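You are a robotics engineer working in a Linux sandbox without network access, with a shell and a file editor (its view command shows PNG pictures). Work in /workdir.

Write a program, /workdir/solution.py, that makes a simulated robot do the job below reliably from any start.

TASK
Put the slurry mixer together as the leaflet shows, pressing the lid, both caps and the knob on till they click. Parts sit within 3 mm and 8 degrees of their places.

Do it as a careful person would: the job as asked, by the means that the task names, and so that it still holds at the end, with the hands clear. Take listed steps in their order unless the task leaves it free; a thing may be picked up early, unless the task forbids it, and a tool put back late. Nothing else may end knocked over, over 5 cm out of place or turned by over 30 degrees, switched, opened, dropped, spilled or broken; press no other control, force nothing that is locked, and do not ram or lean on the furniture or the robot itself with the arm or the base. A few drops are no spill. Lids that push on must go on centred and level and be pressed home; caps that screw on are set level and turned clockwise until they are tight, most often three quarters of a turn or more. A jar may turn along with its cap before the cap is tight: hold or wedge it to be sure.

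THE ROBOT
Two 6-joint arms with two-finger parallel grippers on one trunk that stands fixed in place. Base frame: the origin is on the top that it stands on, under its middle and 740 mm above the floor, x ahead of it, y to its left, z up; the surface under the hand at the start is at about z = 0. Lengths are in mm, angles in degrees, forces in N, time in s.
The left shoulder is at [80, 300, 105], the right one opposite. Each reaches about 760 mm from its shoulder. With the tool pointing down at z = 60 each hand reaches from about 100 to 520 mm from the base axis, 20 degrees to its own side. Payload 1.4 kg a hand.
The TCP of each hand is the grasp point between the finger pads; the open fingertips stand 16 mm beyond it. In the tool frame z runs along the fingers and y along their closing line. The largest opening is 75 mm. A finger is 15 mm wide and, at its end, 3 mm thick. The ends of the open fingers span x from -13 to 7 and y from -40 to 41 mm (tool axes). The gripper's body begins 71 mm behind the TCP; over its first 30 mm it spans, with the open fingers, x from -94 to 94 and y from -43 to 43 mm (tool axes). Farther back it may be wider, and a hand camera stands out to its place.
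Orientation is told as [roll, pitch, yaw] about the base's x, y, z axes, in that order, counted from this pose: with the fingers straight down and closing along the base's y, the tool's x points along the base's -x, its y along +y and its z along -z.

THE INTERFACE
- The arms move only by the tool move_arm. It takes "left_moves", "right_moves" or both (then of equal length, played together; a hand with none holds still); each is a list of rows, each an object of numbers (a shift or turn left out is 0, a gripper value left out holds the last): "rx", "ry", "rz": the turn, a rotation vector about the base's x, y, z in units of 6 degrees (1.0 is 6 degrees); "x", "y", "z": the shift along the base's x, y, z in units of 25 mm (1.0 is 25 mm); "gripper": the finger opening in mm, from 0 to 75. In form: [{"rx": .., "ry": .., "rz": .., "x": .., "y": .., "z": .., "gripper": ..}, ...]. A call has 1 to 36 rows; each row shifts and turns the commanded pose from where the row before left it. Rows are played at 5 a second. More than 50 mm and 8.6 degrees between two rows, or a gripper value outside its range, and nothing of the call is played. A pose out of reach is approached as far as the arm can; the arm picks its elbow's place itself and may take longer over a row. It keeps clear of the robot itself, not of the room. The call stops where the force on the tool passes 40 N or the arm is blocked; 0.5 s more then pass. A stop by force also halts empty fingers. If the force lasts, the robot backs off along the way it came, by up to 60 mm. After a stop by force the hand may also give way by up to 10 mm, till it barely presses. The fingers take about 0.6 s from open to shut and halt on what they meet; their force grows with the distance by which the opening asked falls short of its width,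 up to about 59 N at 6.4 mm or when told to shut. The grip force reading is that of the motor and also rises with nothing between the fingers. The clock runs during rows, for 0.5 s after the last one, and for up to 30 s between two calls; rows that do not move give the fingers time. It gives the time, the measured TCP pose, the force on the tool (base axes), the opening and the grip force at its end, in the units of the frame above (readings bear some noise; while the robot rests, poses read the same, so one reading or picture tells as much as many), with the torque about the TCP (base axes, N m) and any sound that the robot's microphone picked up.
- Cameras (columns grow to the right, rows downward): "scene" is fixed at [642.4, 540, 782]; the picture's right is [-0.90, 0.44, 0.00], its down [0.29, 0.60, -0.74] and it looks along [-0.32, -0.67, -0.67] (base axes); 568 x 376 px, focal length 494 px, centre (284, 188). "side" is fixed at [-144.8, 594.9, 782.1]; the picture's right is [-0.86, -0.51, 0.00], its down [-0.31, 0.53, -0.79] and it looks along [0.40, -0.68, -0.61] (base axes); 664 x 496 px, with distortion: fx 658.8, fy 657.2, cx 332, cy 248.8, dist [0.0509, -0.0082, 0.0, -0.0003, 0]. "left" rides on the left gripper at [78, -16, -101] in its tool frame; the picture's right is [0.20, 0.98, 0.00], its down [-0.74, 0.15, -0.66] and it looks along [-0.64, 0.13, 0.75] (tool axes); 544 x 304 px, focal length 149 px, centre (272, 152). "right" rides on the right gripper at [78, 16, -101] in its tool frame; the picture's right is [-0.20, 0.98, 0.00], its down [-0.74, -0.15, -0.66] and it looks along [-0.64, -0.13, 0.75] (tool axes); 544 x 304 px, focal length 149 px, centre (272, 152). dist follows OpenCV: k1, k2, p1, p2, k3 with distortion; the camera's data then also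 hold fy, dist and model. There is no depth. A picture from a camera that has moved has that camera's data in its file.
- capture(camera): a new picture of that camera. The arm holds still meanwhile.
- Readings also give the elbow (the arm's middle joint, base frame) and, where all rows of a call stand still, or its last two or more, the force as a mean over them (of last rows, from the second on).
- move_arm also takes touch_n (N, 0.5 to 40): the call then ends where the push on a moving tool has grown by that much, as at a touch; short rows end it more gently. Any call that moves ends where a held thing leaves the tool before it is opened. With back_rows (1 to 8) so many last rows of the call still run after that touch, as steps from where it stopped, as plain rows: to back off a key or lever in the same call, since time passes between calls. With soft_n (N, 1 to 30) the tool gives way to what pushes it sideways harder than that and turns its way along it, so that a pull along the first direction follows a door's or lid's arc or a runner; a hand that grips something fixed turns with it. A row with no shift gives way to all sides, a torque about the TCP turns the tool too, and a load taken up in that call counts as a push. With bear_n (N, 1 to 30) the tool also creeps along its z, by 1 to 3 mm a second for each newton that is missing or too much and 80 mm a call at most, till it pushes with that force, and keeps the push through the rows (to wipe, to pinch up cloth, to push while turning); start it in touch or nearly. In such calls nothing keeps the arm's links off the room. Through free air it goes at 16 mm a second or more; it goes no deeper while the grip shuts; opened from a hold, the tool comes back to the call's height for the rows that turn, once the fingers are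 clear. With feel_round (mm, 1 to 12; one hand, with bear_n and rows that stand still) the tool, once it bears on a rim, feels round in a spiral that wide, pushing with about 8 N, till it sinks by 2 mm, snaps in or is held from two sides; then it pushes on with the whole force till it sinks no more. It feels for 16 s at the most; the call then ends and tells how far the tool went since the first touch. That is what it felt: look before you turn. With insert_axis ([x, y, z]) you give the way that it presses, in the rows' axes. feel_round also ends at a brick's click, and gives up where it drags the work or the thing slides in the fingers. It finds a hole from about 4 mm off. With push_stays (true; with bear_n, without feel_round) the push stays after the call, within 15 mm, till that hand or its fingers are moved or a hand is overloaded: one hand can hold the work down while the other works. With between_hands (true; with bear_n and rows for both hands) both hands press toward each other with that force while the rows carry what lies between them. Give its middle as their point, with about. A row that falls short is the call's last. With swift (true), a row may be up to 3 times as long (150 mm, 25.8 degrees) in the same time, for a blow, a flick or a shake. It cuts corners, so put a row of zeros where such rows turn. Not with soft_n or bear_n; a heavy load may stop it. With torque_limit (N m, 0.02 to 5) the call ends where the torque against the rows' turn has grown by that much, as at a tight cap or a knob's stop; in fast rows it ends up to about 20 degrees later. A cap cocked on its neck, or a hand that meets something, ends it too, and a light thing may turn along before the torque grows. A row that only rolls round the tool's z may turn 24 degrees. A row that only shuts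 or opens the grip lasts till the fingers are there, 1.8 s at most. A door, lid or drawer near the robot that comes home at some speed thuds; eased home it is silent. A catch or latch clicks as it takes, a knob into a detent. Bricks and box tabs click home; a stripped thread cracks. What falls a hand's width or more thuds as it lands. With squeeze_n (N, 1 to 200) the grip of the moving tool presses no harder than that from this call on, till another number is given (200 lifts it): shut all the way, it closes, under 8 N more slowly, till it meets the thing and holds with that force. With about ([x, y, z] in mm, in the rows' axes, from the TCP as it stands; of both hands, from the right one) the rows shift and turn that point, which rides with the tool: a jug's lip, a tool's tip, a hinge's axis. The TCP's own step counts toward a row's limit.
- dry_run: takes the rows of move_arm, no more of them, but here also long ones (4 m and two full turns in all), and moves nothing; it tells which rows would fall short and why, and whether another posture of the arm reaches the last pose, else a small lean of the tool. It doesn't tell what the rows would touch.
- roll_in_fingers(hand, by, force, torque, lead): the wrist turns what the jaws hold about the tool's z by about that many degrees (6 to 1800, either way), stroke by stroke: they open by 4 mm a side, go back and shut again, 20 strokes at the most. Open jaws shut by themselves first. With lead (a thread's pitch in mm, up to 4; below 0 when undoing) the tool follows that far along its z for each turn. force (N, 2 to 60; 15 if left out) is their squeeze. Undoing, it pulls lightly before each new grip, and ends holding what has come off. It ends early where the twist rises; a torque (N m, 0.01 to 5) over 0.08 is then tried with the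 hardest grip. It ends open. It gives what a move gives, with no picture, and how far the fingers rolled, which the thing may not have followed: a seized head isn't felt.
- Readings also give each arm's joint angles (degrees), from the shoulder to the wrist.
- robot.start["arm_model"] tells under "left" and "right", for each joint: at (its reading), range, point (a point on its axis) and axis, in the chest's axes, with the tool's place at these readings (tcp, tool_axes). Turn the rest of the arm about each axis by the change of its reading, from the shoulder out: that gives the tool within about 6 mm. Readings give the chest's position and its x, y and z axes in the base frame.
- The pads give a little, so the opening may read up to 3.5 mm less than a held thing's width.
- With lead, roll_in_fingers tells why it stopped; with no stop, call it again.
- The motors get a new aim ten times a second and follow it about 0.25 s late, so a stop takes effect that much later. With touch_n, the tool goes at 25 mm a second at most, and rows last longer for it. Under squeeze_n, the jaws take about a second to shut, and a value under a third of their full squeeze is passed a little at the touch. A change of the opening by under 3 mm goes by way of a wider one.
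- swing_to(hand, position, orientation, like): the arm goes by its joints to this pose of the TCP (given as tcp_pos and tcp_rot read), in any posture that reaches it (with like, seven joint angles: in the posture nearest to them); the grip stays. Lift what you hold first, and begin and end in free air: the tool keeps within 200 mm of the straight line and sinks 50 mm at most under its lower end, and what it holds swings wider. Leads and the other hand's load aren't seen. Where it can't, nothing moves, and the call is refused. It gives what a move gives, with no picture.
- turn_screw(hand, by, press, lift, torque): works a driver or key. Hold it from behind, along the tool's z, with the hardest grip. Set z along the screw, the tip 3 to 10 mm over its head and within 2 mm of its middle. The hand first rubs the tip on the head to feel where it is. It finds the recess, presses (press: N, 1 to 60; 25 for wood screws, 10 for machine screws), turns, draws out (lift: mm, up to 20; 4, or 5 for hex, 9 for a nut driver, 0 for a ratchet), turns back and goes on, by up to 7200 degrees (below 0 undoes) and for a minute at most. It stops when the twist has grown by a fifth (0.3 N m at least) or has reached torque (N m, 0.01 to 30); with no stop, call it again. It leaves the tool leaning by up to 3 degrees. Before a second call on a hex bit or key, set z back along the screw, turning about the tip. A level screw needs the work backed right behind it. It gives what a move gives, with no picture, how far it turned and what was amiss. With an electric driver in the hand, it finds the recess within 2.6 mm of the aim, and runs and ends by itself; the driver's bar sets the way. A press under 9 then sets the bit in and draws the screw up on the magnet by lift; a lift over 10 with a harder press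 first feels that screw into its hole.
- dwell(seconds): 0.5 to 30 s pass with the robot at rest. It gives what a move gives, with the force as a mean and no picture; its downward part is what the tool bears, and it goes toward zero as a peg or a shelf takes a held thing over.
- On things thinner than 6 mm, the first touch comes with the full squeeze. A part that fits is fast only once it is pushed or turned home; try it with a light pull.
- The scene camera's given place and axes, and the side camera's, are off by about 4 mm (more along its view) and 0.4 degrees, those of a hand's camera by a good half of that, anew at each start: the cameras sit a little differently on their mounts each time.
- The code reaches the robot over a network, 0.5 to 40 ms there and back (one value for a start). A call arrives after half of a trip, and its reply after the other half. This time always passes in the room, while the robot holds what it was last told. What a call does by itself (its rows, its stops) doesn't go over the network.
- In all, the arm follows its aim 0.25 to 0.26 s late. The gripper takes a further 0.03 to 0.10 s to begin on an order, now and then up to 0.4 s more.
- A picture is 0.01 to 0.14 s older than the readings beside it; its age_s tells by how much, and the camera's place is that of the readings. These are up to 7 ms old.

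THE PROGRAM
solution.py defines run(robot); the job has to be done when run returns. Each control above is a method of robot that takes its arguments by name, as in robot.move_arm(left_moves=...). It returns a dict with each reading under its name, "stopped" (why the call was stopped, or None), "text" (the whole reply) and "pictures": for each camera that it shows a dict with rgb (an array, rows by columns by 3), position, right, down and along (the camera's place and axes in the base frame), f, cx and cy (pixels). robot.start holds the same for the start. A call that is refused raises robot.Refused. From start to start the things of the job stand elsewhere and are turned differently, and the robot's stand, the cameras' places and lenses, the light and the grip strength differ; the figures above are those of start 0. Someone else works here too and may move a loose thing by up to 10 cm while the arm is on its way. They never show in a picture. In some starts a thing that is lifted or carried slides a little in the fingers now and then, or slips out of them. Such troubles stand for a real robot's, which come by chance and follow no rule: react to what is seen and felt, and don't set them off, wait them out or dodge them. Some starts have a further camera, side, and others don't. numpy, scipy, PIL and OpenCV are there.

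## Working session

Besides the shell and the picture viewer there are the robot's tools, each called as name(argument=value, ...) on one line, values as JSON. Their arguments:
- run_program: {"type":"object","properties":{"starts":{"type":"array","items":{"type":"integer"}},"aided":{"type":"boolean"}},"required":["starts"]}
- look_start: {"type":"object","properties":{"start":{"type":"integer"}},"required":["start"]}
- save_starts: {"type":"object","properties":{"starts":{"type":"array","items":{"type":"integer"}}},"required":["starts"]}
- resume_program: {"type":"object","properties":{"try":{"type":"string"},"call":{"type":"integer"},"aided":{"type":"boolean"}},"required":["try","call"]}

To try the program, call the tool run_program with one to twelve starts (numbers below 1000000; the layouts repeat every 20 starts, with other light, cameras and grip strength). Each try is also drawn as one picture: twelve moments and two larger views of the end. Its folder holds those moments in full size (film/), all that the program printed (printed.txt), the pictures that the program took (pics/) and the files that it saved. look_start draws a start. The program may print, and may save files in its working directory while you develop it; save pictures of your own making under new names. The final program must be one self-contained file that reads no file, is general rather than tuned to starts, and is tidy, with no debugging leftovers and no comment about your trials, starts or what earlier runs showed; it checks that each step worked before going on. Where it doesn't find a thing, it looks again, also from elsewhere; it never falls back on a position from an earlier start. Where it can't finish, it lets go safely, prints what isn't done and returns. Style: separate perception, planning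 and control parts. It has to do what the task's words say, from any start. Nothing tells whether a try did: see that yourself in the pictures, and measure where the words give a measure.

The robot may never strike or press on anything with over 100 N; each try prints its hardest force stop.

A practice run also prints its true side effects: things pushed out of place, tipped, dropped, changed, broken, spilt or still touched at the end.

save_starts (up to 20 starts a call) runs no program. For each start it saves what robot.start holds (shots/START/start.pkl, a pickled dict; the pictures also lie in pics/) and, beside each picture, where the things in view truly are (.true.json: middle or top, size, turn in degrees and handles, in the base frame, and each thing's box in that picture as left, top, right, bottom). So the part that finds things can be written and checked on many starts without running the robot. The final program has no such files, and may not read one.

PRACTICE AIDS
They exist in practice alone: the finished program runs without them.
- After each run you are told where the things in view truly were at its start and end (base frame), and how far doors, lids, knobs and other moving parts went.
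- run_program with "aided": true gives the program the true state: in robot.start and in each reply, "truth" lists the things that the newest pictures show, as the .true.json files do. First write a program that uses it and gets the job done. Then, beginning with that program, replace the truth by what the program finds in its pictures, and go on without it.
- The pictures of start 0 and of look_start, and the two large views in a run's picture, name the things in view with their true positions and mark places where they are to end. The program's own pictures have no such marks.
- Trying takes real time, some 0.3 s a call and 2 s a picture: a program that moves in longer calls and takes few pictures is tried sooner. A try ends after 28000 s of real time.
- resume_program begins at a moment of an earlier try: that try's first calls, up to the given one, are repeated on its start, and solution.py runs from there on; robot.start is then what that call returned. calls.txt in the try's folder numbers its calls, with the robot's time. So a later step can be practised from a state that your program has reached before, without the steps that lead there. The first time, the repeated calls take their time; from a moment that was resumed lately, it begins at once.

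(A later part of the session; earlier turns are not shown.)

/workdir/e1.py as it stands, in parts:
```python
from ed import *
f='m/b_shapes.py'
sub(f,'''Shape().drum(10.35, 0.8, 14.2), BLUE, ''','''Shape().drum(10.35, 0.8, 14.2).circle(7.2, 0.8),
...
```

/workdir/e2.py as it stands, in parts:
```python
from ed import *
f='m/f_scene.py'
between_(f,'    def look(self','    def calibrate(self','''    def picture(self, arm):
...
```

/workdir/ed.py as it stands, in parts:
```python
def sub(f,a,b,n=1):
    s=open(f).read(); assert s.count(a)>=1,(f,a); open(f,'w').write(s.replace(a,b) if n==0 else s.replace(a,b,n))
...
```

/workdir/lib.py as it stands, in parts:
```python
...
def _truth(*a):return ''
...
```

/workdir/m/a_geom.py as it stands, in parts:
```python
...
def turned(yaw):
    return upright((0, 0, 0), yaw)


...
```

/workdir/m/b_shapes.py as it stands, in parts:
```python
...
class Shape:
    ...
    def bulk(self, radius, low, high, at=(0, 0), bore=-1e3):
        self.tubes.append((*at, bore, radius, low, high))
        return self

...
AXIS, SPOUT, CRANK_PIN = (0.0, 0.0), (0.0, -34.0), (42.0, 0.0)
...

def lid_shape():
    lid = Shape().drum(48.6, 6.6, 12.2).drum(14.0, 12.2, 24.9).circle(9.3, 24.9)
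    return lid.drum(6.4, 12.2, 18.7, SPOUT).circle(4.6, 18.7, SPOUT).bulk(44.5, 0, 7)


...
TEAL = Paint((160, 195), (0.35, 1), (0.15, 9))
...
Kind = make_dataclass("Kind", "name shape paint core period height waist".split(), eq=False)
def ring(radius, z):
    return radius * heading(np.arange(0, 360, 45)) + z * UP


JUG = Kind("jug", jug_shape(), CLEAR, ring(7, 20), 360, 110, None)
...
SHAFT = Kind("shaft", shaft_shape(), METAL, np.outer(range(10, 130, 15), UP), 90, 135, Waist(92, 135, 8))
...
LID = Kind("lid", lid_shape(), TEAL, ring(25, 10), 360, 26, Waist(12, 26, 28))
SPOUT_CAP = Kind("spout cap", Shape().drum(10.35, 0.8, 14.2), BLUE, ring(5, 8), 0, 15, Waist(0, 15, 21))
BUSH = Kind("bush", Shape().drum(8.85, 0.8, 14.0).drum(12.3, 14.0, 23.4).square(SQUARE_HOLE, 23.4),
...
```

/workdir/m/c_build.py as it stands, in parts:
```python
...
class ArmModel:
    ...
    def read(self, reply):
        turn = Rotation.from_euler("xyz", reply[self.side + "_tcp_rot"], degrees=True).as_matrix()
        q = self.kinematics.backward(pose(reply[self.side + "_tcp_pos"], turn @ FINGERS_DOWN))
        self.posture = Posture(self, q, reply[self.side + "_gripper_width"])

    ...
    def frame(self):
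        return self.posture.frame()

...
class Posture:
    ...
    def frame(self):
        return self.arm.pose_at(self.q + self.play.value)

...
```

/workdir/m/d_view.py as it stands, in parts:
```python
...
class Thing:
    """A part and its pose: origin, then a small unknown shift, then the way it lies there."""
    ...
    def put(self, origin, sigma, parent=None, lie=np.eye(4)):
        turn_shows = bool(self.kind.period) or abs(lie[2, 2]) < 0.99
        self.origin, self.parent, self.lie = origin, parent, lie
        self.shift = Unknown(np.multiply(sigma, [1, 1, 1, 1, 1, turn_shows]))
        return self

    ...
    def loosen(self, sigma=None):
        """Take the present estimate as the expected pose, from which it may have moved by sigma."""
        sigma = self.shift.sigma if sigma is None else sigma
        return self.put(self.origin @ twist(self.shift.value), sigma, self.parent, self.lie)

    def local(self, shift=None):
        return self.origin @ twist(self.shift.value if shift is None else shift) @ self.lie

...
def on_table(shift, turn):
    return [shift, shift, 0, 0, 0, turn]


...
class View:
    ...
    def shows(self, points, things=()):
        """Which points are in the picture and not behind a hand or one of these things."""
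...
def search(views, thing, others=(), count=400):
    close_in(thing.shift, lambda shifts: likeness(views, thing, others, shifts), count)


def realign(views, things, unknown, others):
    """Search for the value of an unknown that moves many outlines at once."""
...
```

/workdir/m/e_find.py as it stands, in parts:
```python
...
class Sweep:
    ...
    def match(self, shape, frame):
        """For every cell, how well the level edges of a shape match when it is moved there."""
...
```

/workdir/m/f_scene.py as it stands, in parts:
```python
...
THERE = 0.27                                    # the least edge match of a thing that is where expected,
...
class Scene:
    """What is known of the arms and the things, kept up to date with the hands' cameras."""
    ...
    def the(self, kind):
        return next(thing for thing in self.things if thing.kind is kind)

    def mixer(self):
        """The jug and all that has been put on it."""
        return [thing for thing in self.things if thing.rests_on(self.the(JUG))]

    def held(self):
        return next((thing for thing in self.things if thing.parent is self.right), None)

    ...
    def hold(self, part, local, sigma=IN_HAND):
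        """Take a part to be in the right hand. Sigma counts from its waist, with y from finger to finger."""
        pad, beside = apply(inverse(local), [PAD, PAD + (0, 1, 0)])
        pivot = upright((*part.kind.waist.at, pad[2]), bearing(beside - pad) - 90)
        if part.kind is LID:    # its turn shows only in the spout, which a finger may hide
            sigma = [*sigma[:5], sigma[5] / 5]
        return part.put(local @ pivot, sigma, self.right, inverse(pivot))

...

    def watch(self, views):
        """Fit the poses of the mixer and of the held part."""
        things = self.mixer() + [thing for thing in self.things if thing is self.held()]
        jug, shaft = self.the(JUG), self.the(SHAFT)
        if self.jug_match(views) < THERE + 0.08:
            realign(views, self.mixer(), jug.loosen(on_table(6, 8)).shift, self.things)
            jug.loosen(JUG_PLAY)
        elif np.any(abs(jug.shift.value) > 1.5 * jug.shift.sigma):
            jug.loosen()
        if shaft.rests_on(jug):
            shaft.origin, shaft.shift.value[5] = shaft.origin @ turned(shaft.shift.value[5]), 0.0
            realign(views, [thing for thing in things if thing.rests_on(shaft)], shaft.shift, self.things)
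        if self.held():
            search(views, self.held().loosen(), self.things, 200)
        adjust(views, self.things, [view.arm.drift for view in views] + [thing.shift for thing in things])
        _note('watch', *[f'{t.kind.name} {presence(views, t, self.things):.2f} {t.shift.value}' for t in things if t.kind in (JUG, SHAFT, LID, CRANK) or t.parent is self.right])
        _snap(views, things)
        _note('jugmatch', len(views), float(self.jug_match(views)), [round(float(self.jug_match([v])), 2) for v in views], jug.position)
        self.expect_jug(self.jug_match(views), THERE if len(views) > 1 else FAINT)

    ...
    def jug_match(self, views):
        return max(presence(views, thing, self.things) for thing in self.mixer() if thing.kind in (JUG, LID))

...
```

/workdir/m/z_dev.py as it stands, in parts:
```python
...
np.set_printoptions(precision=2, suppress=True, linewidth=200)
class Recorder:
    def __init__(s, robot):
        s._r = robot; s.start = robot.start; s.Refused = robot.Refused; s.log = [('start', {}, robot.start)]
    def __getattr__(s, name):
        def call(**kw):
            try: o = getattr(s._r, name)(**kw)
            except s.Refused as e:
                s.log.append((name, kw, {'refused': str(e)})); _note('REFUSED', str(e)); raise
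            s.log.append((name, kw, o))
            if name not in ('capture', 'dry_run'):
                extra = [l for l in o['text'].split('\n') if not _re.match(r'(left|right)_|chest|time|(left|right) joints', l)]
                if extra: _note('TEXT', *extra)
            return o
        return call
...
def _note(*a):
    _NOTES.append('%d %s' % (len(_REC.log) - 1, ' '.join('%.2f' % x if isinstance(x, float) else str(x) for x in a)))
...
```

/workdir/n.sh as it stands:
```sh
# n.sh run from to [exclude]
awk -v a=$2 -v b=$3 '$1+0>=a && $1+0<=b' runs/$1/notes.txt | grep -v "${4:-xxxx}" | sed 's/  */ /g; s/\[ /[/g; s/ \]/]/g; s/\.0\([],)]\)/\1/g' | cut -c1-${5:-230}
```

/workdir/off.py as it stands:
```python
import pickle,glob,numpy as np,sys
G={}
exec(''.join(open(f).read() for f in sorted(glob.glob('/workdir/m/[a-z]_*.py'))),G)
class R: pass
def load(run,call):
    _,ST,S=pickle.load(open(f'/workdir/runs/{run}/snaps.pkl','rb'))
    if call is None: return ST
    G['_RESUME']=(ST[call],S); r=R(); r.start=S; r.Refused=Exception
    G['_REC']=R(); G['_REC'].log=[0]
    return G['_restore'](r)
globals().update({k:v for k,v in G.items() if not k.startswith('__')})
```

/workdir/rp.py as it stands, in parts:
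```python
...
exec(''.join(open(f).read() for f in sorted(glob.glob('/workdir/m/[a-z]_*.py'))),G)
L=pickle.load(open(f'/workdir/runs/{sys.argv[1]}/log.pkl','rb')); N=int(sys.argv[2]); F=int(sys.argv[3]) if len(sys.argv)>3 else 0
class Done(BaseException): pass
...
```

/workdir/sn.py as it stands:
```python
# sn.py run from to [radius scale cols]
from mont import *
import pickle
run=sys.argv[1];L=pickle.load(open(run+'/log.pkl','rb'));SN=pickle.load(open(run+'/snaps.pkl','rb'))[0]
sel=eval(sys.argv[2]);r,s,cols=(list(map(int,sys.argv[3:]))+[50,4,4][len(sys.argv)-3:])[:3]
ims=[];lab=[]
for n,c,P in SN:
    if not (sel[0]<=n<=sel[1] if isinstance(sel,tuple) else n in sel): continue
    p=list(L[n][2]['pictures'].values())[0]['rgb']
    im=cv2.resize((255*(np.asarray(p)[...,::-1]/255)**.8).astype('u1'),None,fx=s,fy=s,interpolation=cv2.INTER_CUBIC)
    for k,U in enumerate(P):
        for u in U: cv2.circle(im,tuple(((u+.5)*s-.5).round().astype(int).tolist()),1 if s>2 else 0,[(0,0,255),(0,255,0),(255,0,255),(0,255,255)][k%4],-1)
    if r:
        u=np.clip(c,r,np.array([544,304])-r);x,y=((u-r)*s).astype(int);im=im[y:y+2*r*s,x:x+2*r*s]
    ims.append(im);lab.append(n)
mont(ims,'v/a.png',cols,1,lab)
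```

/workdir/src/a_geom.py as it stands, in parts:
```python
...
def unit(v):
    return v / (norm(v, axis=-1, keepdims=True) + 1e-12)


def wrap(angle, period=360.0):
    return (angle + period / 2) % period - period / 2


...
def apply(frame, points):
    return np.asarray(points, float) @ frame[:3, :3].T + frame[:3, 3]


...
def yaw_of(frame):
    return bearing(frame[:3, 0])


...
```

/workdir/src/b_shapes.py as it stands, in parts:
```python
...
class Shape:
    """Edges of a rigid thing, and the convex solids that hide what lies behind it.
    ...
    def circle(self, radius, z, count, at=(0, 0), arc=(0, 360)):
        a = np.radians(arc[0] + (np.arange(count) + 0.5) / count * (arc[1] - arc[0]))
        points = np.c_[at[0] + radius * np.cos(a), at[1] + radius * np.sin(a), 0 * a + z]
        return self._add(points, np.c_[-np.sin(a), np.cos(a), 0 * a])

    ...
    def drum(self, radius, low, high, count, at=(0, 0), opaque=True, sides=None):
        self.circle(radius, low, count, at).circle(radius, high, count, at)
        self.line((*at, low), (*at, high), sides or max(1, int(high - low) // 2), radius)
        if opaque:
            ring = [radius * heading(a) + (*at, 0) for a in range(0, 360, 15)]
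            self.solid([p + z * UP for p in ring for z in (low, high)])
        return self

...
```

```bash
cd /workdir && python3 sn.py runs/048_start357 "[342,343,345,346,352,353,355,356,485,486,488,489,520,527,529]" 40 4 5; python3 - <<'E'
import pickle
from off import *
L=pickle.load(open('runs/048_start357/log.pkl','rb'))
for n in [298,331,334,337,340,343,346,353,356,486,489,520,521,522,523,524,527,529,530,531]:
    o=L[n][2]
    print(n,L[n][0],[(t['name'][-5:],t['centre'],t['yaw'],t['tilt']) for t in o.get('truth',[]) if t['name'][-4:] in ('bush',' lid','haft')], o.get('right_tcp_pos'), o.get('right_gripper_width'))
print(L[343][2]['truth'][0])
E
```

```text
298 move_arm [('shaft', [346.0, -96.0, 83.0], -179.0, 0), (' bush', [475.0, -111.0, 12.0], -12.0, 0), ('r lid', [346.0, -96.0, 115.0], -89.0, 0)] [306.4, -99.0, 197.5] 32.7
331 capture [('shaft', [346.0, -96.0, 83.0], -179.0, 0), (' bush', [347.0, -96.0, 174.0], 2.0, 2), ('r lid', [346.0, -96.0, 115.0], -89.0, 0)] None None
334 capture [('shaft', [346.0, -96.0, 83.0], -179.0, 0), (' bush', [347.0, -95.0, 151.0], 4.0, 2), ('r lid', [346.0, -96.0, 115.0], -89.0, 0)] None None
337 capture [('shaft', [346.0, -96.0, 83.0], -179.0, 0), (' bush', [347.0, -96.0, 148.0], 1.0, 1), ('r lid', [346.0, -96.0, 115.0], -89.0, 0)] None None
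340 capture [('shaft', [346.0, -96.0, 83.0], -179.0, 0), (' bush', [347.0, -95.0, 143.0], 1.0, 1), ('r lid', [346.0, -96.0, 115.0], -89.0, 0)] None None
343 capture [('shaft', [346.0, -96.0, 83.0], -179.0, 0), (' bush', [346.0, -96.0, 142.0], 0.0, 2), ('r lid', [346.0, -96.0, 115.0], -89.0, 0)] None None
346 capture [('shaft', [346.0, -96.0, 83.0], 179.0, 0), (' bush', [346.0, -95.0, 139.0], -1.0, 4), ('r lid', [346.0, -96.0, 115.0], -89.0, 0)] None None
353 capture [('shaft', [346.0, -95.0, 83.0], 179.0, 0), (' bush', [347.0, -95.0, 142.0], -1.0, 2), ('r lid', [346.0, -96.0, 115.0], -89.0, 0)] None None
356 capture [('shaft', [347.0, -96.0, 83.0], 179.0, 0), (' bush', [347.0, -96.0, 138.0], -1.0, 5), ('r lid', [346.0, -96.0, 115.0], -89.0, 0)] None None
486 capture [('shaft', [347.0, -96.0, 83.0], -180.0, 0), (' bush', [348.0, -95.0, 142.0], 2.0, 1), ('r lid', [347.0, -96.0, 115.0], -89.0, 0)] None None
489 capture [('shaft', [348.0, -95.0, 83.0], -178.0, 1), (' bush', [348.0, -95.0, 139.0], 2.0, 4), ('r lid', [347.0, -96.0, 115.0], -89.0, 0)] None None
520 capture [('shaft', [348.0, -94.0, 83.0], -178.0, 2), (' bush', [348.0, -299.0, 61.0], -35.0, 2), ('r lid', [347.0, -96.0, 115.0], -89.0, 0)] None None
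521 move_arm [('shaft', [348.0, -94.0, 83.0], -178.0, 2), (' bush', [349.0, -300.0, 17.0], -36.0, 2), ('r lid', [347.0, -96.0, 115.0], -89.0, 0)] [342.8, -300.2, 41.6] 23.6
522 move_arm [('shaft', [348.0, -94.0, 83.0], -178.0, 2), (' bush', [354.0, -300.0, 12.0], -36.0, 2), ('r lid', [347.0, -96.0, 115.0], -89.0, 0)] [347.0, -300.1, 36.7] 23.6
523 move_arm [('shaft', [348.0, -94.0, 83.0], -178.0, 2), (' bush', [354.0, -299.0, 12.0], -36.0, 0), ('r lid', [347.0, -96.0, 115.0], -89.0, 0)] [346.9, -299.8, 36.6] 39.6
524 move_arm [('shaft', [348.0, -94.0, 83.0], -178.0, 2), (' bush', [354.0, -299.0, 12.0], -36.0, 0), ('r lid', [347.0, -96.0, 115.0], -89.0, 0)] [346.5, -299.8, 87.8] 39.6
527 capture [('shaft', [348.0, -94.0, 83.0], -178.0, 2), (' bush', [354.0, -299.0, 12.0], -36.0, 0), ('r lid', [347.0, -96.0, 115.0], -89.0, 0)] None None
529 capture [('shaft', [348.0, -94.0, 83.0], -178.0, 2), (' bush', [354.0, -299.0, 12.0], -36.0, 0), ('r lid', [347.0, -96.0, 115.0], -89.0, 0)] None None
530 move_arm [('shaft', [348.0, -94.0, 83.0], -178.0, 2), (' bush', [354.0, -299.0, 12.0], -36.0, 0), ('r lid', [347.0, -96.0, 115.0], -89.0, 0)] [347.9, -294.8, 38.5] 39.6
531 move_arm [('shaft', [348.0, -94.0, 83.0], -178.0, 2), (' bush', [723.0, -951.0, -723.0], -128.0, 36), ('r lid', [347.0, -96.0, 115.0], -89.0, 0)] [347.9, -294.8, 38.6] 0.0
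{'name': 'mixer jug', 'centre': [346.0, -116.0, 55.0], 'size': [136.0, 96.0, 110.0], 'yaw': -89.0, 'tilt': 0, 'foot_top_z': [0.0, 110.0]}
```

View /workdir/v/a.png

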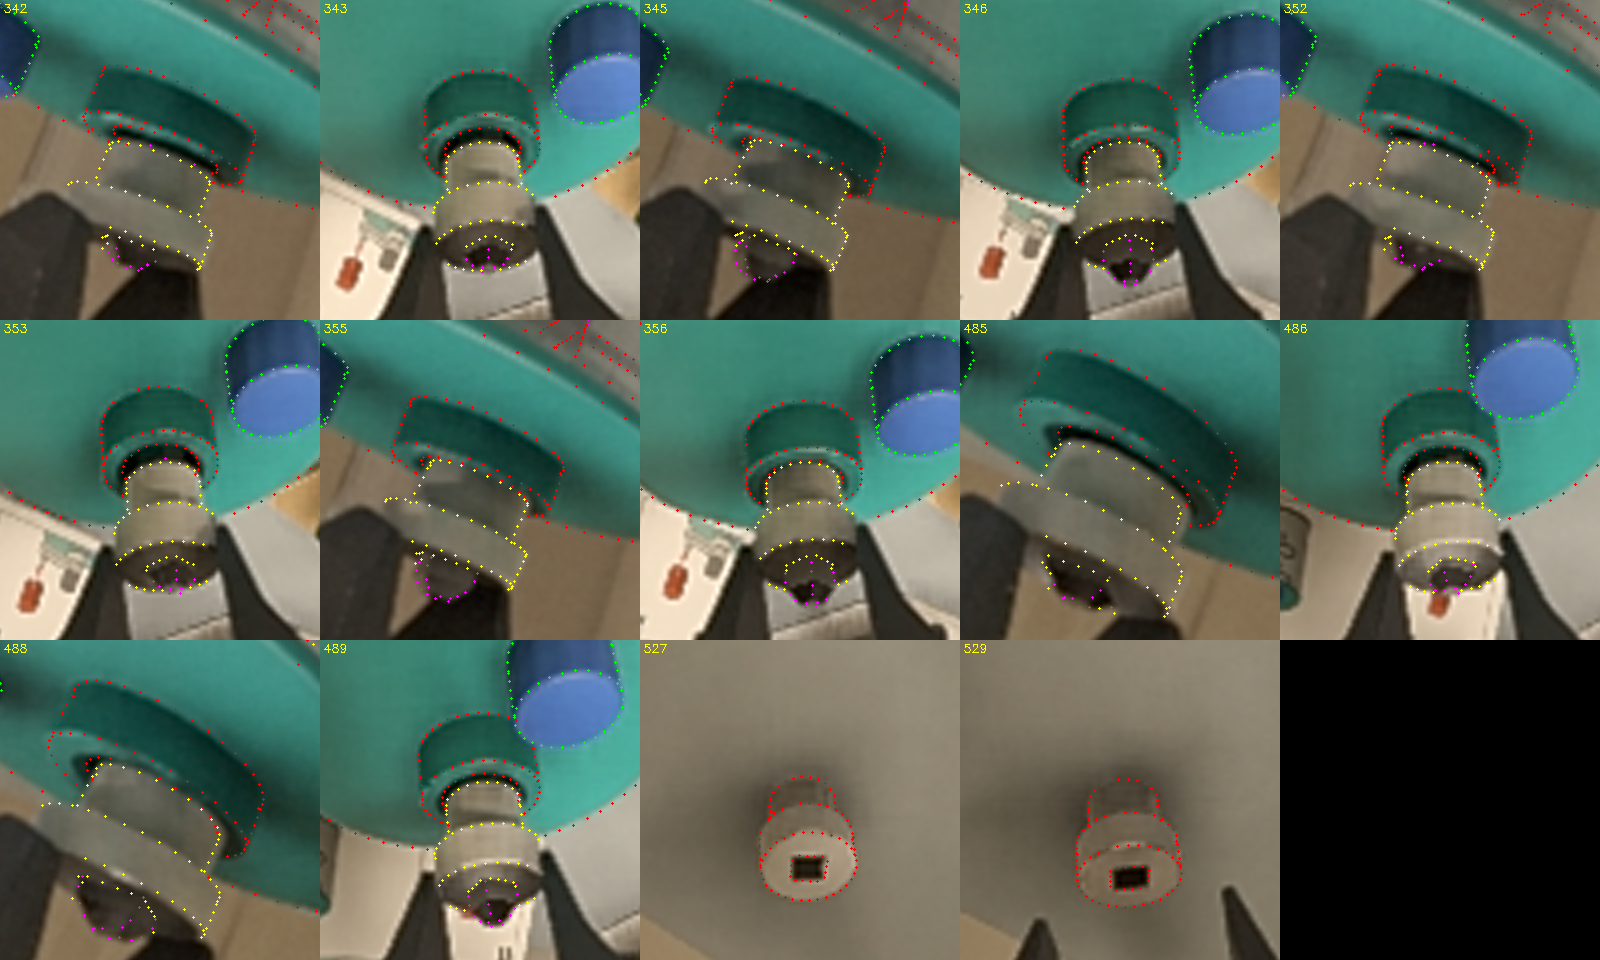

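```bash
cd /workdir && cat > bl.py <<'E'
import glob,re,sys,collections
cnt=collections.Counter(); tot=collections.Counter()
for d in sorted(glob.glob(sys.argv[1])):
    try: N=open(d+'/notes.txt').read().split('\n')
    except: continue
    part=None; out=[]; lined=None
    for l in N:
        m=re.match(r'(\d+) grasp (.*?) -?\d',l)
        if m: part=m.group(2)
        m=re.match(r'(\d+) lined \[(.*?)\]',l)
        if m: lined=[round(float(x),1) for x in m.group(2).split()]
        m=re.match(r'(\d+) seen \[(.*?)\]',l)
        if m:
            v=[round(float(x),1) for x in m.group(2).split()]
            tot[part]+=1
            if v[2]>(-2.6 if part in('lid','spout cap','shaft cap') else -5.2): out.append((m.group(1),part,lined[:2],v)); cnt[part]+=1
    for o in out: print(d[5:],*o)
print(cnt,tot)
E
python3 bl.py 'runs/0[34][0-9]*' | tail -80
```

```text
031_start122 360 bush [-0.6, -0.4] [0.0, -0.1, -1.3]
032_start144 336 bush [-0.6, -0.5] [-0.3, 0.2, -0.8]
032_start147 435 bush [-0.7, 0.7] [-0.6, 0.0, -0.8]
032_start147 451 bush [-0.5, -0.5] [-0.5, -0.1, -1.2]
032_start150 313 bush [-0.2, 0.2] [-0.6, 0.9, -1.0]
034_start7700 181 spacer [-0.7, -0.6] [-0.5, 0.4, -4.5]
034_start7700 191 spacer [-0.1, -0.8] [-0.3, 0.3, -4.5]
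034_start7701 367 bush [0.1, 0.8] [-0.4, 0.9, -0.6]
034_start7701 379 bush [0.2, 0.7] [-0.3, 1.1, -0.7]
034_start7701 395 bush [-0.3, 0.5] [-0.1, 0.5, -1.2]
037_start166 380 bush [-0.9, 0.3] [-0.7, 0.7, -0.2]
037_start182 412 spout cap [-0.7, -0.4] [0.7, -0.4, -1.3]
037_start182 476 bush [0.5, -0.8] [0.2, -0.3, -0.7]
037_start209 355 bush [0.4, 0.9] [-0.3, 0.5, -1.1]
038_start216 376 bush [0.5, 0.8] [-1.1, 2.5, 0.6]
038_start216 386 bush [-0.0, 0.5] [-0.6, 0.5, -0.6]
038_start216 395 bush [-0.4, 0.0] [0.2, -0.4, -4.0]
038_start222 443 bush [-0.7, -0.6] [-0.3, -1.0, -0.5]
038_start226 337 bush [-0.7, 0.2] [-0.3, 0.7, -0.6]
039_start244 322 bush [0.8, 0.0] [-0.3, 0.3, -0.8]
039_start244 333 bush [0.9, 0.1] [-0.3, 0.4, -0.8]
039_start245 312 bush [-0.7, 0.1] [-0.2, 0.8, -1.0]
039_start250 321 bush [-0.9, 0.2] [-2.7, 1.8, 0.4]
039_start250 337 bush [-1.1, -0.3] [-3.9, 2.2, 0.3]
039_start251 271 spout cap [-0.5, 1.2] [-0.3, 1.8, 0.7]
039_start251 285 spout cap [0.4, 0.8] [0.2, 0.7, 0.2]
039_start251 304 spout cap [0.1, 0.6] [0.2, 1.0, 0.7]
039_start251 332 spout cap [0.2, 0.8] [0.8, 1.0, 0.8]
039_start251 345 spout cap [0.5, 0.6] [1.1, 1.5, 0.7]
039_start256 316 bush [-0.3, 0.3] [-0.4, 0.3, -1.0]
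042_start247 332 bush [-0.5, 0.5] [-0.1, 0.1, -1.2]
042_start312 320 bush [0.2, -0.2] [-0.5, 0.5, -1.1]
042_start312 330 bush [0.8, 0.1] [-0.4, 0.3, -1.1]
042_start313 315 bush [0.5, 0.4] [-0.5, 0.8, -0.6]
042_start319 348 bush [0.1, 0.1] [-2.1, 1.0, 0.7]
045_start322 547 bush [0.3, -0.7] [0.0, -0.8, -0.6]
048_start344 464 bush [-0.7, 0.1] [-0.4, 0.5, -0.8]
048_start346 379 bush [0.8, 0.3] [0.4, 0.1, -4.1]
048_start348 319 bush [-0.4, -0.3] [0.3, -1.2, -1.3]
048_start349 334 bush [-0.0, 0.1] [-1.3, 2.2, 0.3]
048_start357 346 bush [0.5, -0.1] [-1.0, 0.8, -0.5]
048_start357 356 bush [-0.7, 0.3] [-0.3, 0.9, -0.7]
048_start357 372 bush [-0.2, 1.0] [-0.7, 0.7, -0.8]
048_start357 410 bush [-0.7, -0.1] [-1.4, 1.3, 0.5]
048_start357 428 bush [-1.2, 0.3] [-0.5, 0.9, -0.8]
048_start357 439 bush [-0.4, 0.7] [0.2, 1.0, -1.2]
048_start357 489 bush [-0.0, 0.0] [-1.2, 1.3, 0.1]
048_start357 501 bush [-0.2, 0.8] [-1.2, 1.6, 0.6]
048_start357 512 bush [-0.4, 0.9] [-2.0, 1.4, 0.5]
Counter({'bush': 41, 'spout cap': 6, 'spacer': 2}) Counter({'bush': 266, 'beater': 224, 'lid': 222, 'shaft': 117, 'spout cap': 117, 'spacer': 114, 'shaft cap': 109, 'crank': 108, 'knob': 107})
```

```bash
cd /workdir && cat m/a_geom.py | sed -n 1,128p; cat x_drop.py b.py ed.py; a=$(grep 'SAVE 7' runs/048_start354/notes.txt | cut -d' ' -f1); sh n.sh 048_start354 $a 2000 'settle\|drift\|jugmatch\|watch\|checkjug\|confirm' 200 | head -30; grep -n 'waist' m/*.py | wc -l
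```

```text
"""Puts the slurry mixer together.

The right hand fetches and fits the parts while the left hand's camera watches from the side.
The arms' readings are off by millimetres, so the program first measures those errors on the
parts themselves, and it lines up and checks every step by sight.
"""

import itertools
import re
from collections import namedtuple
from contextlib import suppress
from dataclasses import make_dataclass

import cv2
import numpy as np
from scipy.spatial import ConvexHull
from scipy.spatial.distance import cdist
from scipy.spatial.transform import Rotation


class Setback(Exception):
    """A step did not work out, and has to be looked at and tried again."""


class Lost(Setback):
    """A thing is not where it was thought to be."""


class Stuck(Exception):
    """The job cannot be finished."""


# ======================================================================
# Geometry. Poses are 4 x 4 matrices, lengths are mm, angles degrees.
# ======================================================================

UP = np.array([0.0, 0.0, 1.0])
FINGERS_DOWN = np.diag([-1.0, 1.0, -1.0])
norm = np.linalg.norm


def unit(v):
    return v / (norm(v, axis=-1, keepdims=True) + 1e-12)


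def wrap(angle, period=360.0):
    return (angle + period / 2) % period - period / 2


def bearing(v):
    return np.degrees(np.arctan2(v[..., 1], v[..., 0]))


def heading(angle):
    angle = np.radians(angle)
    return np.stack([np.cos(angle), np.sin(angle), 0 * angle], -1)


def rot(vector):
    """Rotation matrices of rotation vectors."""
    vector = np.radians(np.asarray(vector, float))
    if vector.ndim == 1:
        return cv2.Rodrigues(vector)[0]
    return Rotation.from_rotvec(vector.reshape(-1, 3)).as_matrix().reshape(vector.shape + (3,))


def pose(position=(0, 0, 0), rotation=np.eye(3)):
    result = np.zeros(np.broadcast_shapes(np.shape(position)[:-1], rotation.shape[:-2]) + (4, 4))
    result[..., :3, :3], result[..., :3, 3], result[..., 3, 3] = rotation, position, 1
    return result


def upright(position, yaw=0.0):
    return pose(position, rot(np.multiply.outer(yaw, UP)))


def turned(yaw):
    return upright((0, 0, 0), yaw)


def hand_pose(position, yaw, tilt):
    """Fingers closing on a level line, and pointing ahead by tilt from straight down."""
    return upright(position, yaw) @ pose(rotation=rot(np.multiply.outer(tilt, [0, -1, 0])) @ FINGERS_DOWN)


def inverse(frame):
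    return np.linalg.inv(frame)


def apply(frame, points):
    points = np.asarray(points, float)
    shift = frame[..., :3, 3] if points.ndim == 1 else frame[..., None, :3, 3]
    return points @ np.swapaxes(frame[..., :3, :3], -1, -2) + shift


def twist(six):
    """Pose made of a shift and a rotation vector."""
    six = np.asarray(six, float)
    return pose(six[..., :3], rot(six[..., 3:]))


def difference(start, end):
    """The shift and the rotation vector, in base axes, that lead from one pose to another."""
    turn = Rotation.from_matrix(end[..., :3, :3] @ np.swapaxes(start[..., :3, :3], -1, -2))
    return np.concatenate([end[..., :3, 3] - start[..., :3, 3], np.degrees(turn.as_rotvec())], -1)


def between(start, end, shares):
    steps = np.multiply.outer(shares, difference(start, end))
    return pose(start[:3, 3] + steps[..., :3], rot(steps[..., 3:]) @ start[:3, :3])


def shifted(frame, by):
    return pose(frame[..., :3, 3] + by, frame[..., :3, :3])


def raised(frame, by):
    return shifted(frame, np.multiply.outer(by, UP))


def yaw_of(frame):
    return bearing(frame[..., :3, 0])


def lean_of(frame):
    return np.degrees(np.arccos(np.clip(frame[..., 2, 2], -1, 1)))


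_NM={SHAFT:'square shaft',BEATER:'wire beater',SPACER:'beater spacer',LID:'mixer lid',SPOUT_CAP:'spout cap',BUSH:'shaft bush',CRANK:'mixer crank',SHAFT_CAP:'shaft cap',KNOB:'crank knob'}
def run(robot):
    job=Job(robot);job.survey();_save(job);s=job.scene;h=job.hand;arm=s.right
    for step in STEPS[2:]+STEPS[:1]:
        part=s.the(step.kind);out=[]
        for k in range(3):
            try:
                job.fetch(part,moves_for(s,part,step),k)
                h.slide(raised(arm.frame(),-10))
                h.grip(part.kind.waist.width+6);h.grip(part.kind.waist.width+16)
                part.put(*job.home)
                T=min(_truth(_NM[part.kind]),key=lambda t:norm(np.array(t[0])-part.position))
                out.append((T[2],round(norm((np.array(T[0])-part.position)[:2]))))
                if T[2]>15 or not s.confirm(s.look(arm),part): break
            except Setback as e:
                out.append(str(e)[:20]);h.grip(part.kind.waist.width+16);job.withdraw()
                if part is s.held(): part.put(*job.home)
                break
            except ValueError: out.append('unseen');break
        print(part.kind.name,out)
    job.park(h);_save(job);job.tour((job.hand,job.eye),False)
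import sys,glob,pickle,numpy as np
src=''.join(open(f).read() for f in sorted(glob.glob('/workdir/m/[a-z]_*.py')))
A=[a for a in sys.argv[1:] if not a.endswith('.py')]
if A:
    _,ST,S=pickle.load(open(A[0]+'/snaps.pkl','rb'))
    S={k:v for k,v in S.items() if k not in('truth','text')}
    S['pictures']={h:{k:(np.asarray(v).tolist()) for k,v in p.items() if k!='rgb'} for h,p in S['pictures'].items()}
    src=src.replace('_RESUME = None','_RESUME = '+repr((ST[int(A[1])],S)))
for f in sys.argv[1:]:
    if f.endswith('.py'): src=src.replace('\n_run = run\n','\n'+open(f).read()+'\n_run = run\n')
open('/workdir/solution.py','w').write(src);compile(src,'s','exec')
def sub(f,a,b,n=1):
    s=open(f).read(); assert s.count(a)>=1,(f,a); open(f,'w').write(s.replace(a,b) if n==0 else s.replace(a,b,n))
def between_(f,a,b,new):
    s=open(f).read(); i=s.index(a); j=s.index(b,i) if b else len(s); open(f,'w').write(s[:i]+new+s[j:])
355 SAVE 7 cpu 124
355 grasp crank 47.63 True tilt 25 [54. -11. 137. 38. 110. 50.] [29. -2. 98. 57. 89. -5.]
361 down [-0.11 0.32 0.11 0.07 0.2 -0.11]
363 down [0.21 -1.02 0.18 0.26 -0.13 0.01]
364 grip 4.90
366 hold 0.62 0.62 [-0.37 0.14 0.35 0.12 -0.24 0.45] [-0.67 0.24 0.72 -0.14 -1.06 -0.13] 4.90
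368 TEXT heard: thud stopped in row 12 (right hand): the held thing left the tool; the commanded pose is now the measured one
369 SETBACK stopped in row 12 (right hand): the held thing left the tool; the commanded pose is now the measured one
399 refind crank 0.28 (array([529.11, 71.36, -0.]), 0) [([263, 2, 9], 57, 90, [-4, 22])]
439 refind crank 0.28 (array([531.48, 69.9 , 0.]), 0) [([263, 2, 9], 57, 90, [-4, 22])]
479 refind crank 0.30 (array([241.18, -11.38, 0.]), 0) [([263, 2, 9], 57, 90, [-4, 22])]
479 END cpu 148
27
```

```bash
cd /workdir && cat > e20.py <<'E'
from ed import *
# jug yaw
sub('m/f_scene.py','''        """Fit the poses of the mixer and of the held part."""
        things = self.mixer() + [thing for thing in self.things if thing is self.held()]
        jug, shaft = self.the(JUG), self.the(SHAFT)
        if self.jug_match(views) < THERE + 0.08:
            realign(views, self.mixer(), jug.loosen(on_table(6, 8)).shift, self.things)
''','''        """Fit the poses of the mixer and of the held part."""
        things = self.mixer() + [thing for thing in self.things if thing is self.held()]
        jug, shaft = self.the(JUG), self.the(SHAFT)
        jug.shift.value[5] = 0.0        # the handle hardly shows from close by: start from the turn seen from afar
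        if self.jug_match(views) < THERE + 0.08:
            realign(views, self.mixer(), jug.loosen(on_table(6, 0)).shift, self.things)
''')
# spout
sub('m/b_shapes.py','''def lid_shape():
    lid = Shape().drum(48.6, 6.6, 12.2).drum(14.0, 12.2, 24.9).circle(9.3, 24.9)
    return lid.drum(6.4, 12.2, 18.7, SPOUT).circle(4.6, 18.7, SPOUT).bulk(44.5, 0, 7)
''','''def with_spout(shape):
    return shape.drum(6.4, 12.2, 18.7, SPOUT).circle(4.6, 18.7, SPOUT)


def lid_shape():
    return with_spout(Shape().drum(48.6, 6.6, 12.2).drum(14.0, 12.2, 24.9).circle(9.3, 24.9).bulk(44.5, 0, 7))
''')
sub('m/b_shapes.py','''SPOUT_CAP = Kind(''','''LID_SPOUT = Kind("spout", with_spout(Shape()), TEAL, ring(5.5, 19) + (*SPOUT, 0), 360, 19, None)
SPOUT_CAP = Kind(''')
sub('m/f_scene.py','''    def watch(self, views):
''','''    def find_spout(self, views):
        """Find how far the held lid has turned in the fingers."""
        lid = self.held().loosen(on_table(0, 6))
        realign(views, [Thing(LID_SPOUT).put(np.eye(4), np.zeros(6), lid)], lid.shift, self.things)
        _note('spout', lid.shift.value[5].round(1), yaw_of(lid.frame()).round(1), _truth('lid'))
        self.hold(lid, lid.local())

    def watch(self, views):
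''')
E
cp -r m bak/m13b; python3 e20.py
cat > sp.py <<'E'
# replay with old code, evaluate spout gauge on side
import pickle,glob,sys,re,numpy as np,copy
G={}
src=''.join(open(f).read() for f in sorted(glob.glob('/workdir/bak/m13/[a-z]_*.py')))
exec(src,G)
exec('''
LID_SPOUT = Kind("spout", Shape().drum(6.4, 12.2, 18.7, SPOUT).circle(4.6, 18.7, SPOUT), TEAL, ring(5.5, 19) + (*SPOUT, 0), 360, 19, None)
_w=Scene.watch
_OUT=[]
def watch(self,views):
    _w(self,views)
    lid=self.held()
    if lid and lid.kind is LID and len(views)>1:
        keep=(lid.origin,lid.shift)
        y0=yaw_of(lid.frame())
        sp=Thing(LID_SPOUT).put(np.eye(4), np.zeros(6), lid)
        core=apply(lid.frame(),LID_SPOUT.core); res=[]
        for vs in (views,views[:1],views[1:]):
          for off in (-6,6):
            lid.origin,lid.shift=keep
            lid.loosen(on_table(0,6)); lid.origin=lid.origin@turned(off)
            realign(vs,[sp],lid.shift,self.things); res.append(yaw_of(lid.frame()))
        lid.origin,lid.shift=keep
        t=_truth('lid')[0][1]
        print(len(_REC.log)-1,'est %.1f'%wrap(y0-t),'gauge',wrap(np.array(res)-t).round(1),'shown',[v.shows(core,self.things).mean().round(2).item() for v in views],'along',[abs(unit(core.mean(0)-v.frame()[:3,3])@lid.frame()[:3,0]).round(2).item() for v in views],flush=True)
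Scene.watch=watch
''',G)
L=pickle.load(open(f'/workdir/runs/{sys.argv[1]}/log.pkl','rb'))
N=int(re.search(r'(\d+) SAVE 5',open(f'/workdir/runs/{sys.argv[1]}/notes.txt').read()).group(1))
S=int(re.search(r'(\d+) SAVE 4',open(f'/workdir/runs/{sys.argv[1]}/notes.txt').read()).group(1))
_,ST,S0=pickle.load(open(f'/workdir/runs/{sys.argv[1]}/snaps.pkl','rb'))
G['_RESUME']=(ST[S],S0)
class Done(BaseException): pass
class Fake:
    class Refused(Exception): pass
    start=L[0][2]; n=S
    def __getattr__(s,name):
        def call(**kw):
            while name=='capture' and L[Fake.n+1][0]!=name: Fake.n+=1
            if L[Fake.n+1][0]!=name: return next(o for k,_,o in L[Fake.n::-1] if k==name)
            Fake.n+=1
            if Fake.n>N: raise Done
            return L[Fake.n][2]
        return call
G['_REC']=G['Recorder'](Fake())
print(sys.argv[1])
try: G['_run'](G['_REC'])
except Done: pass
E
ls runs | grep ^048 | OMP_NUM_THREADS=1 timeout 500 xargs -P2 -I{} sh -c 'python3 sp.py {} > /tmp/sp_{}.txt 2>&1'; cat /tmp/sp_048*
```

```text
048_start340
Setback with the lid: the left hand was held up
Setback with the lid: the right hand was held up
Setback with the lid: the right hand was held up
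Setback with the lid: the right hand was held up
Setback with the lid: the right hand was held up
Setback with the lid: the right hand was held up
Setback with the lid: the right hand was held up
Setback with the lid: the right hand was held up
Setback with the lid: the right hand was held up
Setback with the lid: the right hand was held up
Setback with the lid: the right hand was held up
Setback with the lid: the right hand was held up
Setback with the lid: the right hand was held up
Setback with the lid: the right hand was held up
Stopped: the lid could not be put in its place. Not put on: lid, spout cap, bush, crank, shaft cap, knob
Setback with the lid: the right hand was held up
Setback with the lid: the right hand was held up
Setback with the lid: the right hand was held up
Setback with the lid: the right hand was held up
Setback with the lid: the right hand was held up
Setback with the lid: the right hand was held up
Setback with the lid: the right hand was held up
Setback with the lid: the right hand was held up
Setback with the lid: the right hand was held up
Setback with the lid: the right hand was held up
Setback with the lid: the right hand was held up
Setback with the lid: the right hand was held up
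Setback with the lid: the right hand was held up
Setback with the lid: the right hand was held up
The hands could not be put away: the lid could not be put in its place
048_start344
Setback with the lid: something is in the hand's way
Setback with the lid: the right hand was held up
Setback with the lid: the right hand was held up
Setback with the lid: the right hand was held up
Setback with the lid: the right hand was held up
Setback with the lid: the right hand was held up
Setback with the lid: the right hand was held up
Setback with the lid: the right hand was held up
Setback with the lid: the right hand was held up
Setback with the lid: the right hand was held up
Setback with the lid: the right hand was held up
Setback with the lid: the right hand was held up
Setback with the lid: the right hand was held up
Setback with the lid: the right hand was held up
Stopped: the lid could not be put in its place. Not put on: lid, spout cap, bush, crank, shaft cap, knob
The hands could not be put away: the right hand was held up
048_start346
Setback with the lid: it is not where it was
63 est -1.0 gauge [-1.2 -1.3 -7.   5.  -1.2 -1.3] shown [0.0, 1.0] along [0.99, 0.01]
66 est -1.1 gauge [-1.4 -1.6 -7.1  4.9 -1.4 -1.6] shown [0.0, 1.0] along [0.99, 0.01]
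72 est -0.7 gauge [-0.9 -1.1 -2.7  5.3 -0.9 -1.1] shown [0.0, 1.0] along [0.99, 0.0]
77 est -1.6 gauge [-1.7 -1.9 -7.6  4.4 -1.7 -1.9] shown [0.0, 1.0] along [0.99, 0.0]
80 est -1.7 gauge [-1.8 -1.7 -3.8 -0.4 -1.7 -1.8] shown [0.38, 1.0] along [0.97, 0.0]
83 est -1.4 gauge [-1.6 -1.4 -1.7 -1.  -1.5 -1.6] shown [0.88, 1.0] along [0.94, 0.0]
87 est -1.4 gauge [-1.4 -1.6 -1.4 -1.6 -1.4 -1.6] shown [1.0, 1.0] along [0.94, 0.0]
90 est -1.3 gauge [-0.7 -0.7 -0.7 -0.8 -0.7 -0.8] shown [1.0, 1.0] along [0.93, 0.01]
048_start348
Traceback (most recent call last):
  File "<string>", line 1843, in <genexpr>
  File "<string>", line 1768, in travel
  File "<string>", line 1676, in glide
  File "<string>", line 1639, in _relax
  File "<string>", line 2228, in call
  File "/workdir/sp.py", line 40, in call
    if L[Fake.n+1][0]!=name: return next(o for k,_,o in L[Fake.n::-1] if k==name)
                                    ~~~~^^^^^^^^^^^^^^^^^^^^^^^^^^^^^^^^^^^^^^^^^
StopIteration

The above exception was the direct cause of the following exception:

Traceback (most recent call last):
  File "/workdir/sp.py", line 47, in <module>
    try: G['_run'](G['_REC'])
         ~~~~~~~~~^^^^^^^^^^^
  File "<string>", line 2211, in run
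  File "<string>", line 2192, in assemble
  File "<string>", line 2136, in keep_trying
  File "<string>", line 2166, in put_on
  File "<string>", line 2073, in fit
  File "<string>", line 1843, in post_eye
RuntimeError: generator raised StopIteration
048_start349
Traceback (most recent call last):
  File "/workdir/sp.py", line 47, in <module>
    try: G['_run'](G['_REC'])
         ~~~~~~~~~^^^^^^^^^^^
  File "<string>", line 2211, in run
  File "<string>", line 2192, in assemble
  File "<string>", line 2136, in keep_trying
  File "<string>", line 2160, in put_on
  File "<string>", line 1876, in fetch
  File "<string>", line 1862, in approach
  File "<string>", line 1765, in travel
  File "<string>", line 1680, in glide
  File "<string>", line 1639, in _relax
  File "<string>", line 2228, in call
  File "/workdir/sp.py", line 40, in call
    if L[Fake.n+1][0]!=name: return next(o for k,_,o in L[Fake.n::-1] if k==name)
                                    ~~~~^^^^^^^^^^^^^^^^^^^^^^^^^^^^^^^^^^^^^^^^^
StopIteration
048_start352
Traceback (most recent call last):
  File "<string>", line 1843, in <genexpr>
  File "<string>", line 1768, in travel
  File "<string>", line 1676, in glide
  File "<string>", line 1639, in _relax
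  File "<string>", line 2228, in call
  File "/workdir/sp.py", line 40, in call
    if L[Fake.n+1][0]!=name: return next(o for k,_,o in L[Fake.n::-1] if k==name)
                                    ~~~~^^^^^^^^^^^^^^^^^^^^^^^^^^^^^^^^^^^^^^^^^
StopIteration

The above exception was the direct cause of the following exception:

Traceback (most recent call last):
  File "/workdir/sp.py", line 47, in <module>
    try: G['_run'](G['_REC'])
         ~~~~~~~~~^^^^^^^^^^^
  File "<string>", line 2211, in run
  File "<string>", line 2192, in assemble
  File "<string>", line 2136, in keep_trying
  File "<string>", line 2166, in put_on
  File "<string>", line 2073, in fit
  File "<string>", line 1843, in post_eye
RuntimeError: generator raised StopIteration
048_start353
Traceback (most recent call last):
  File "<string>", line 1843, in <genexpr>
  File "<string>", line 1768, in travel
  File "<string>", line 1676, in glide
  File "<string>", line 1639, in _relax
  File "<string>", line 2228, in call
  File "/workdir/sp.py", line 40, in call
    if L[Fake.n+1][0]!=name: return next(o for k,_,o in L[Fake.n::-1] if k==name)
                                    ~~~~^^^^^^^^^^^^^^^^^^^^^^^^^^^^^^^^^^^^^^^^^
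StopIteration

The above exception was the direct cause of the following exception:

Traceback (most recent call last):
  File "/workdir/sp.py", line 47, in <module>
    try: G['_run'](G['_REC'])
         ~~~~~~~~~^^^^^^^^^^^
  File "<string>", line 2211, in run
  File "<string>", line 2192, in assemble
  File "<string>", line 2136, in keep_trying
  File "<string>", line 2166, in put_on
  File "<string>", line 2073, in fit
  File "<string>", line 1843, in post_eye
RuntimeError: generator raised StopIteration
048_start354
Traceback (most recent call last):
  File "/workdir/sp.py", line 47, in <module>
    try: G['_run'](G['_REC'])
         ~~~~~~~~~^^^^^^^^^^^
  File "<string>", line 2211, in run
  File "<string>", line 2192, in assemble
  File "<string>", line 2136, in keep_trying
  File "<string>", line 2160, in put_on
  File "<string>", line 1876, in fetch
  File "<string>", line 1862, in approach
  File "<string>", line 1765, in travel
  File "<string>", line 1676, in glide
  File "<string>", line 1639, in _relax
  File "<string>", line 2228, in call
  File "/workdir/sp.py", line 40, in call
    if L[Fake.n+1][0]!=name: return next(o for k,_,o in L[Fake.n::-1] if k==name)
                                    ~~~~^^^^^^^^^^^^^^^^^^^^^^^^^^^^^^^^^^^^^^^^^
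StopIteration
048_start355
Traceback (most recent call last):
  File "/workdir/sp.py", line 47, in <module>
    try: G['_run'](G['_REC'])
         ~~~~~~~~~^^^^^^^^^^^
  File "<string>", line 2211, in run
  File "<string>", line 2192, in assemble
  File "<string>", line 2136, in keep_trying
  File "<string>", line 2160, in put_on
  File "<string>", line 1876, in fetch
  File "<string>", line 1862, in approach
  File "<string>", line 1765, in travel
  File "<string>", line 1680, in glide
  File "<string>", line 1639, in _relax
  File "<string>", line 2228, in call
  File "/workdir/sp.py", line 40, in call
    if L[Fake.n+1][0]!=name: return next(o for k,_,o in L[Fake.n::-1] if k==name)
                                    ~~~~^^^^^^^^^^^^^^^^^^^^^^^^^^^^^^^^^^^^^^^^^
StopIteration
048_start356
Traceback (most recent call last):
  File "<string>", line 1843, in <genexpr>
  File "<string>", line 1768, in travel
  File "<string>", line 1676, in glide
  File "<string>", line 1639, in _relax
  File "<string>", line 2228, in call
  File "/workdir/sp.py", line 40, in call
    if L[Fake.n+1][0]!=name: return next(o for k,_,o in L[Fake.n::-1] if k==name)
                                    ~~~~^^^^^^^^^^^^^^^^^^^^^^^^^^^^^^^^^^^^^^^^^
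StopIteration

The above exception was the direct cause of the following exception:

Traceback (most recent call last):
  File "/workdir/sp.py", line 47, in <module>
    try: G['_run'](G['_REC'])
         ~~~~~~~~~^^^^^^^^^^^
  File "<string>", line 2211, in run
  File "<string>", line 2192, in assemble
  File "<string>", line 2136, in keep_trying
  File "<string>", line 2166, in put_on
  File "<string>", line 2073, in fit
  File "<string>", line 1843, in post_eye
RuntimeError: generator raised StopIteration
048_start357
Traceback (most recent call last):
  File "<string>", line 1843, in <genexpr>
  File "<string>", line 1768, in travel
  File "<string>", line 1676, in glide
  File "<string>", line 1639, in _relax
  File "<string>", line 2228, in call
  File "/workdir/sp.py", line 40, in call
    if L[Fake.n+1][0]!=name: return next(o for k,_,o in L[Fake.n::-1] if k==name)
                                    ~~~~^^^^^^^^^^^^^^^^^^^^^^^^^^^^^^^^^^^^^^^^^
StopIteration

The above exception was the direct cause of the following exception:

Traceback (most recent call last):
  File "/workdir/sp.py", line 47, in <module>
    try: G['_run'](G['_REC'])
         ~~~~~~~~~^^^^^^^^^^^
  File "<string>", line 2211, in run
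  File "<string>", line 2192, in assemble
  File "<string>", line 2136, in keep_trying
  File "<string>", line 2166, in put_on
  File "<string>", line 2073, in fit
  File "<string>", line 1843, in post_eye
RuntimeError: generator raised StopIteration
048_start358
Traceback (most recent call last):
  File "<string>", line 1843, in <genexpr>
  File "<string>", line 1768, in travel
  File "<string>", line 1676, in glide
  File "<string>", line 1639, in _relax
  File "<string>", line 2228, in call
  File "/workdir/sp.py", line 40, in call
    if L[Fake.n+1][0]!=name: return next(o for k,_,o in L[Fake.n::-1] if k==name)
                                    ~~~~^^^^^^^^^^^^^^^^^^^^^^^^^^^^^^^^^^^^^^^^^
StopIteration

The above exception was the direct cause of the following exception:

Traceback (most recent call last):
  File "/workdir/sp.py", line 47, in <module>
    try: G['_run'](G['_REC'])
         ~~~~~~~~~^^^^^^^^^^^
  File "<string>", line 2211, in run
  File "<string>", line 2192, in assemble
  File "<string>", line 2136, in keep_trying
  File "<string>", line 2166, in put_on
  File "<string>", line 2073, in fit
  File "<string>", line 1843, in post_eye
RuntimeError: generator raised StopIteration
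```

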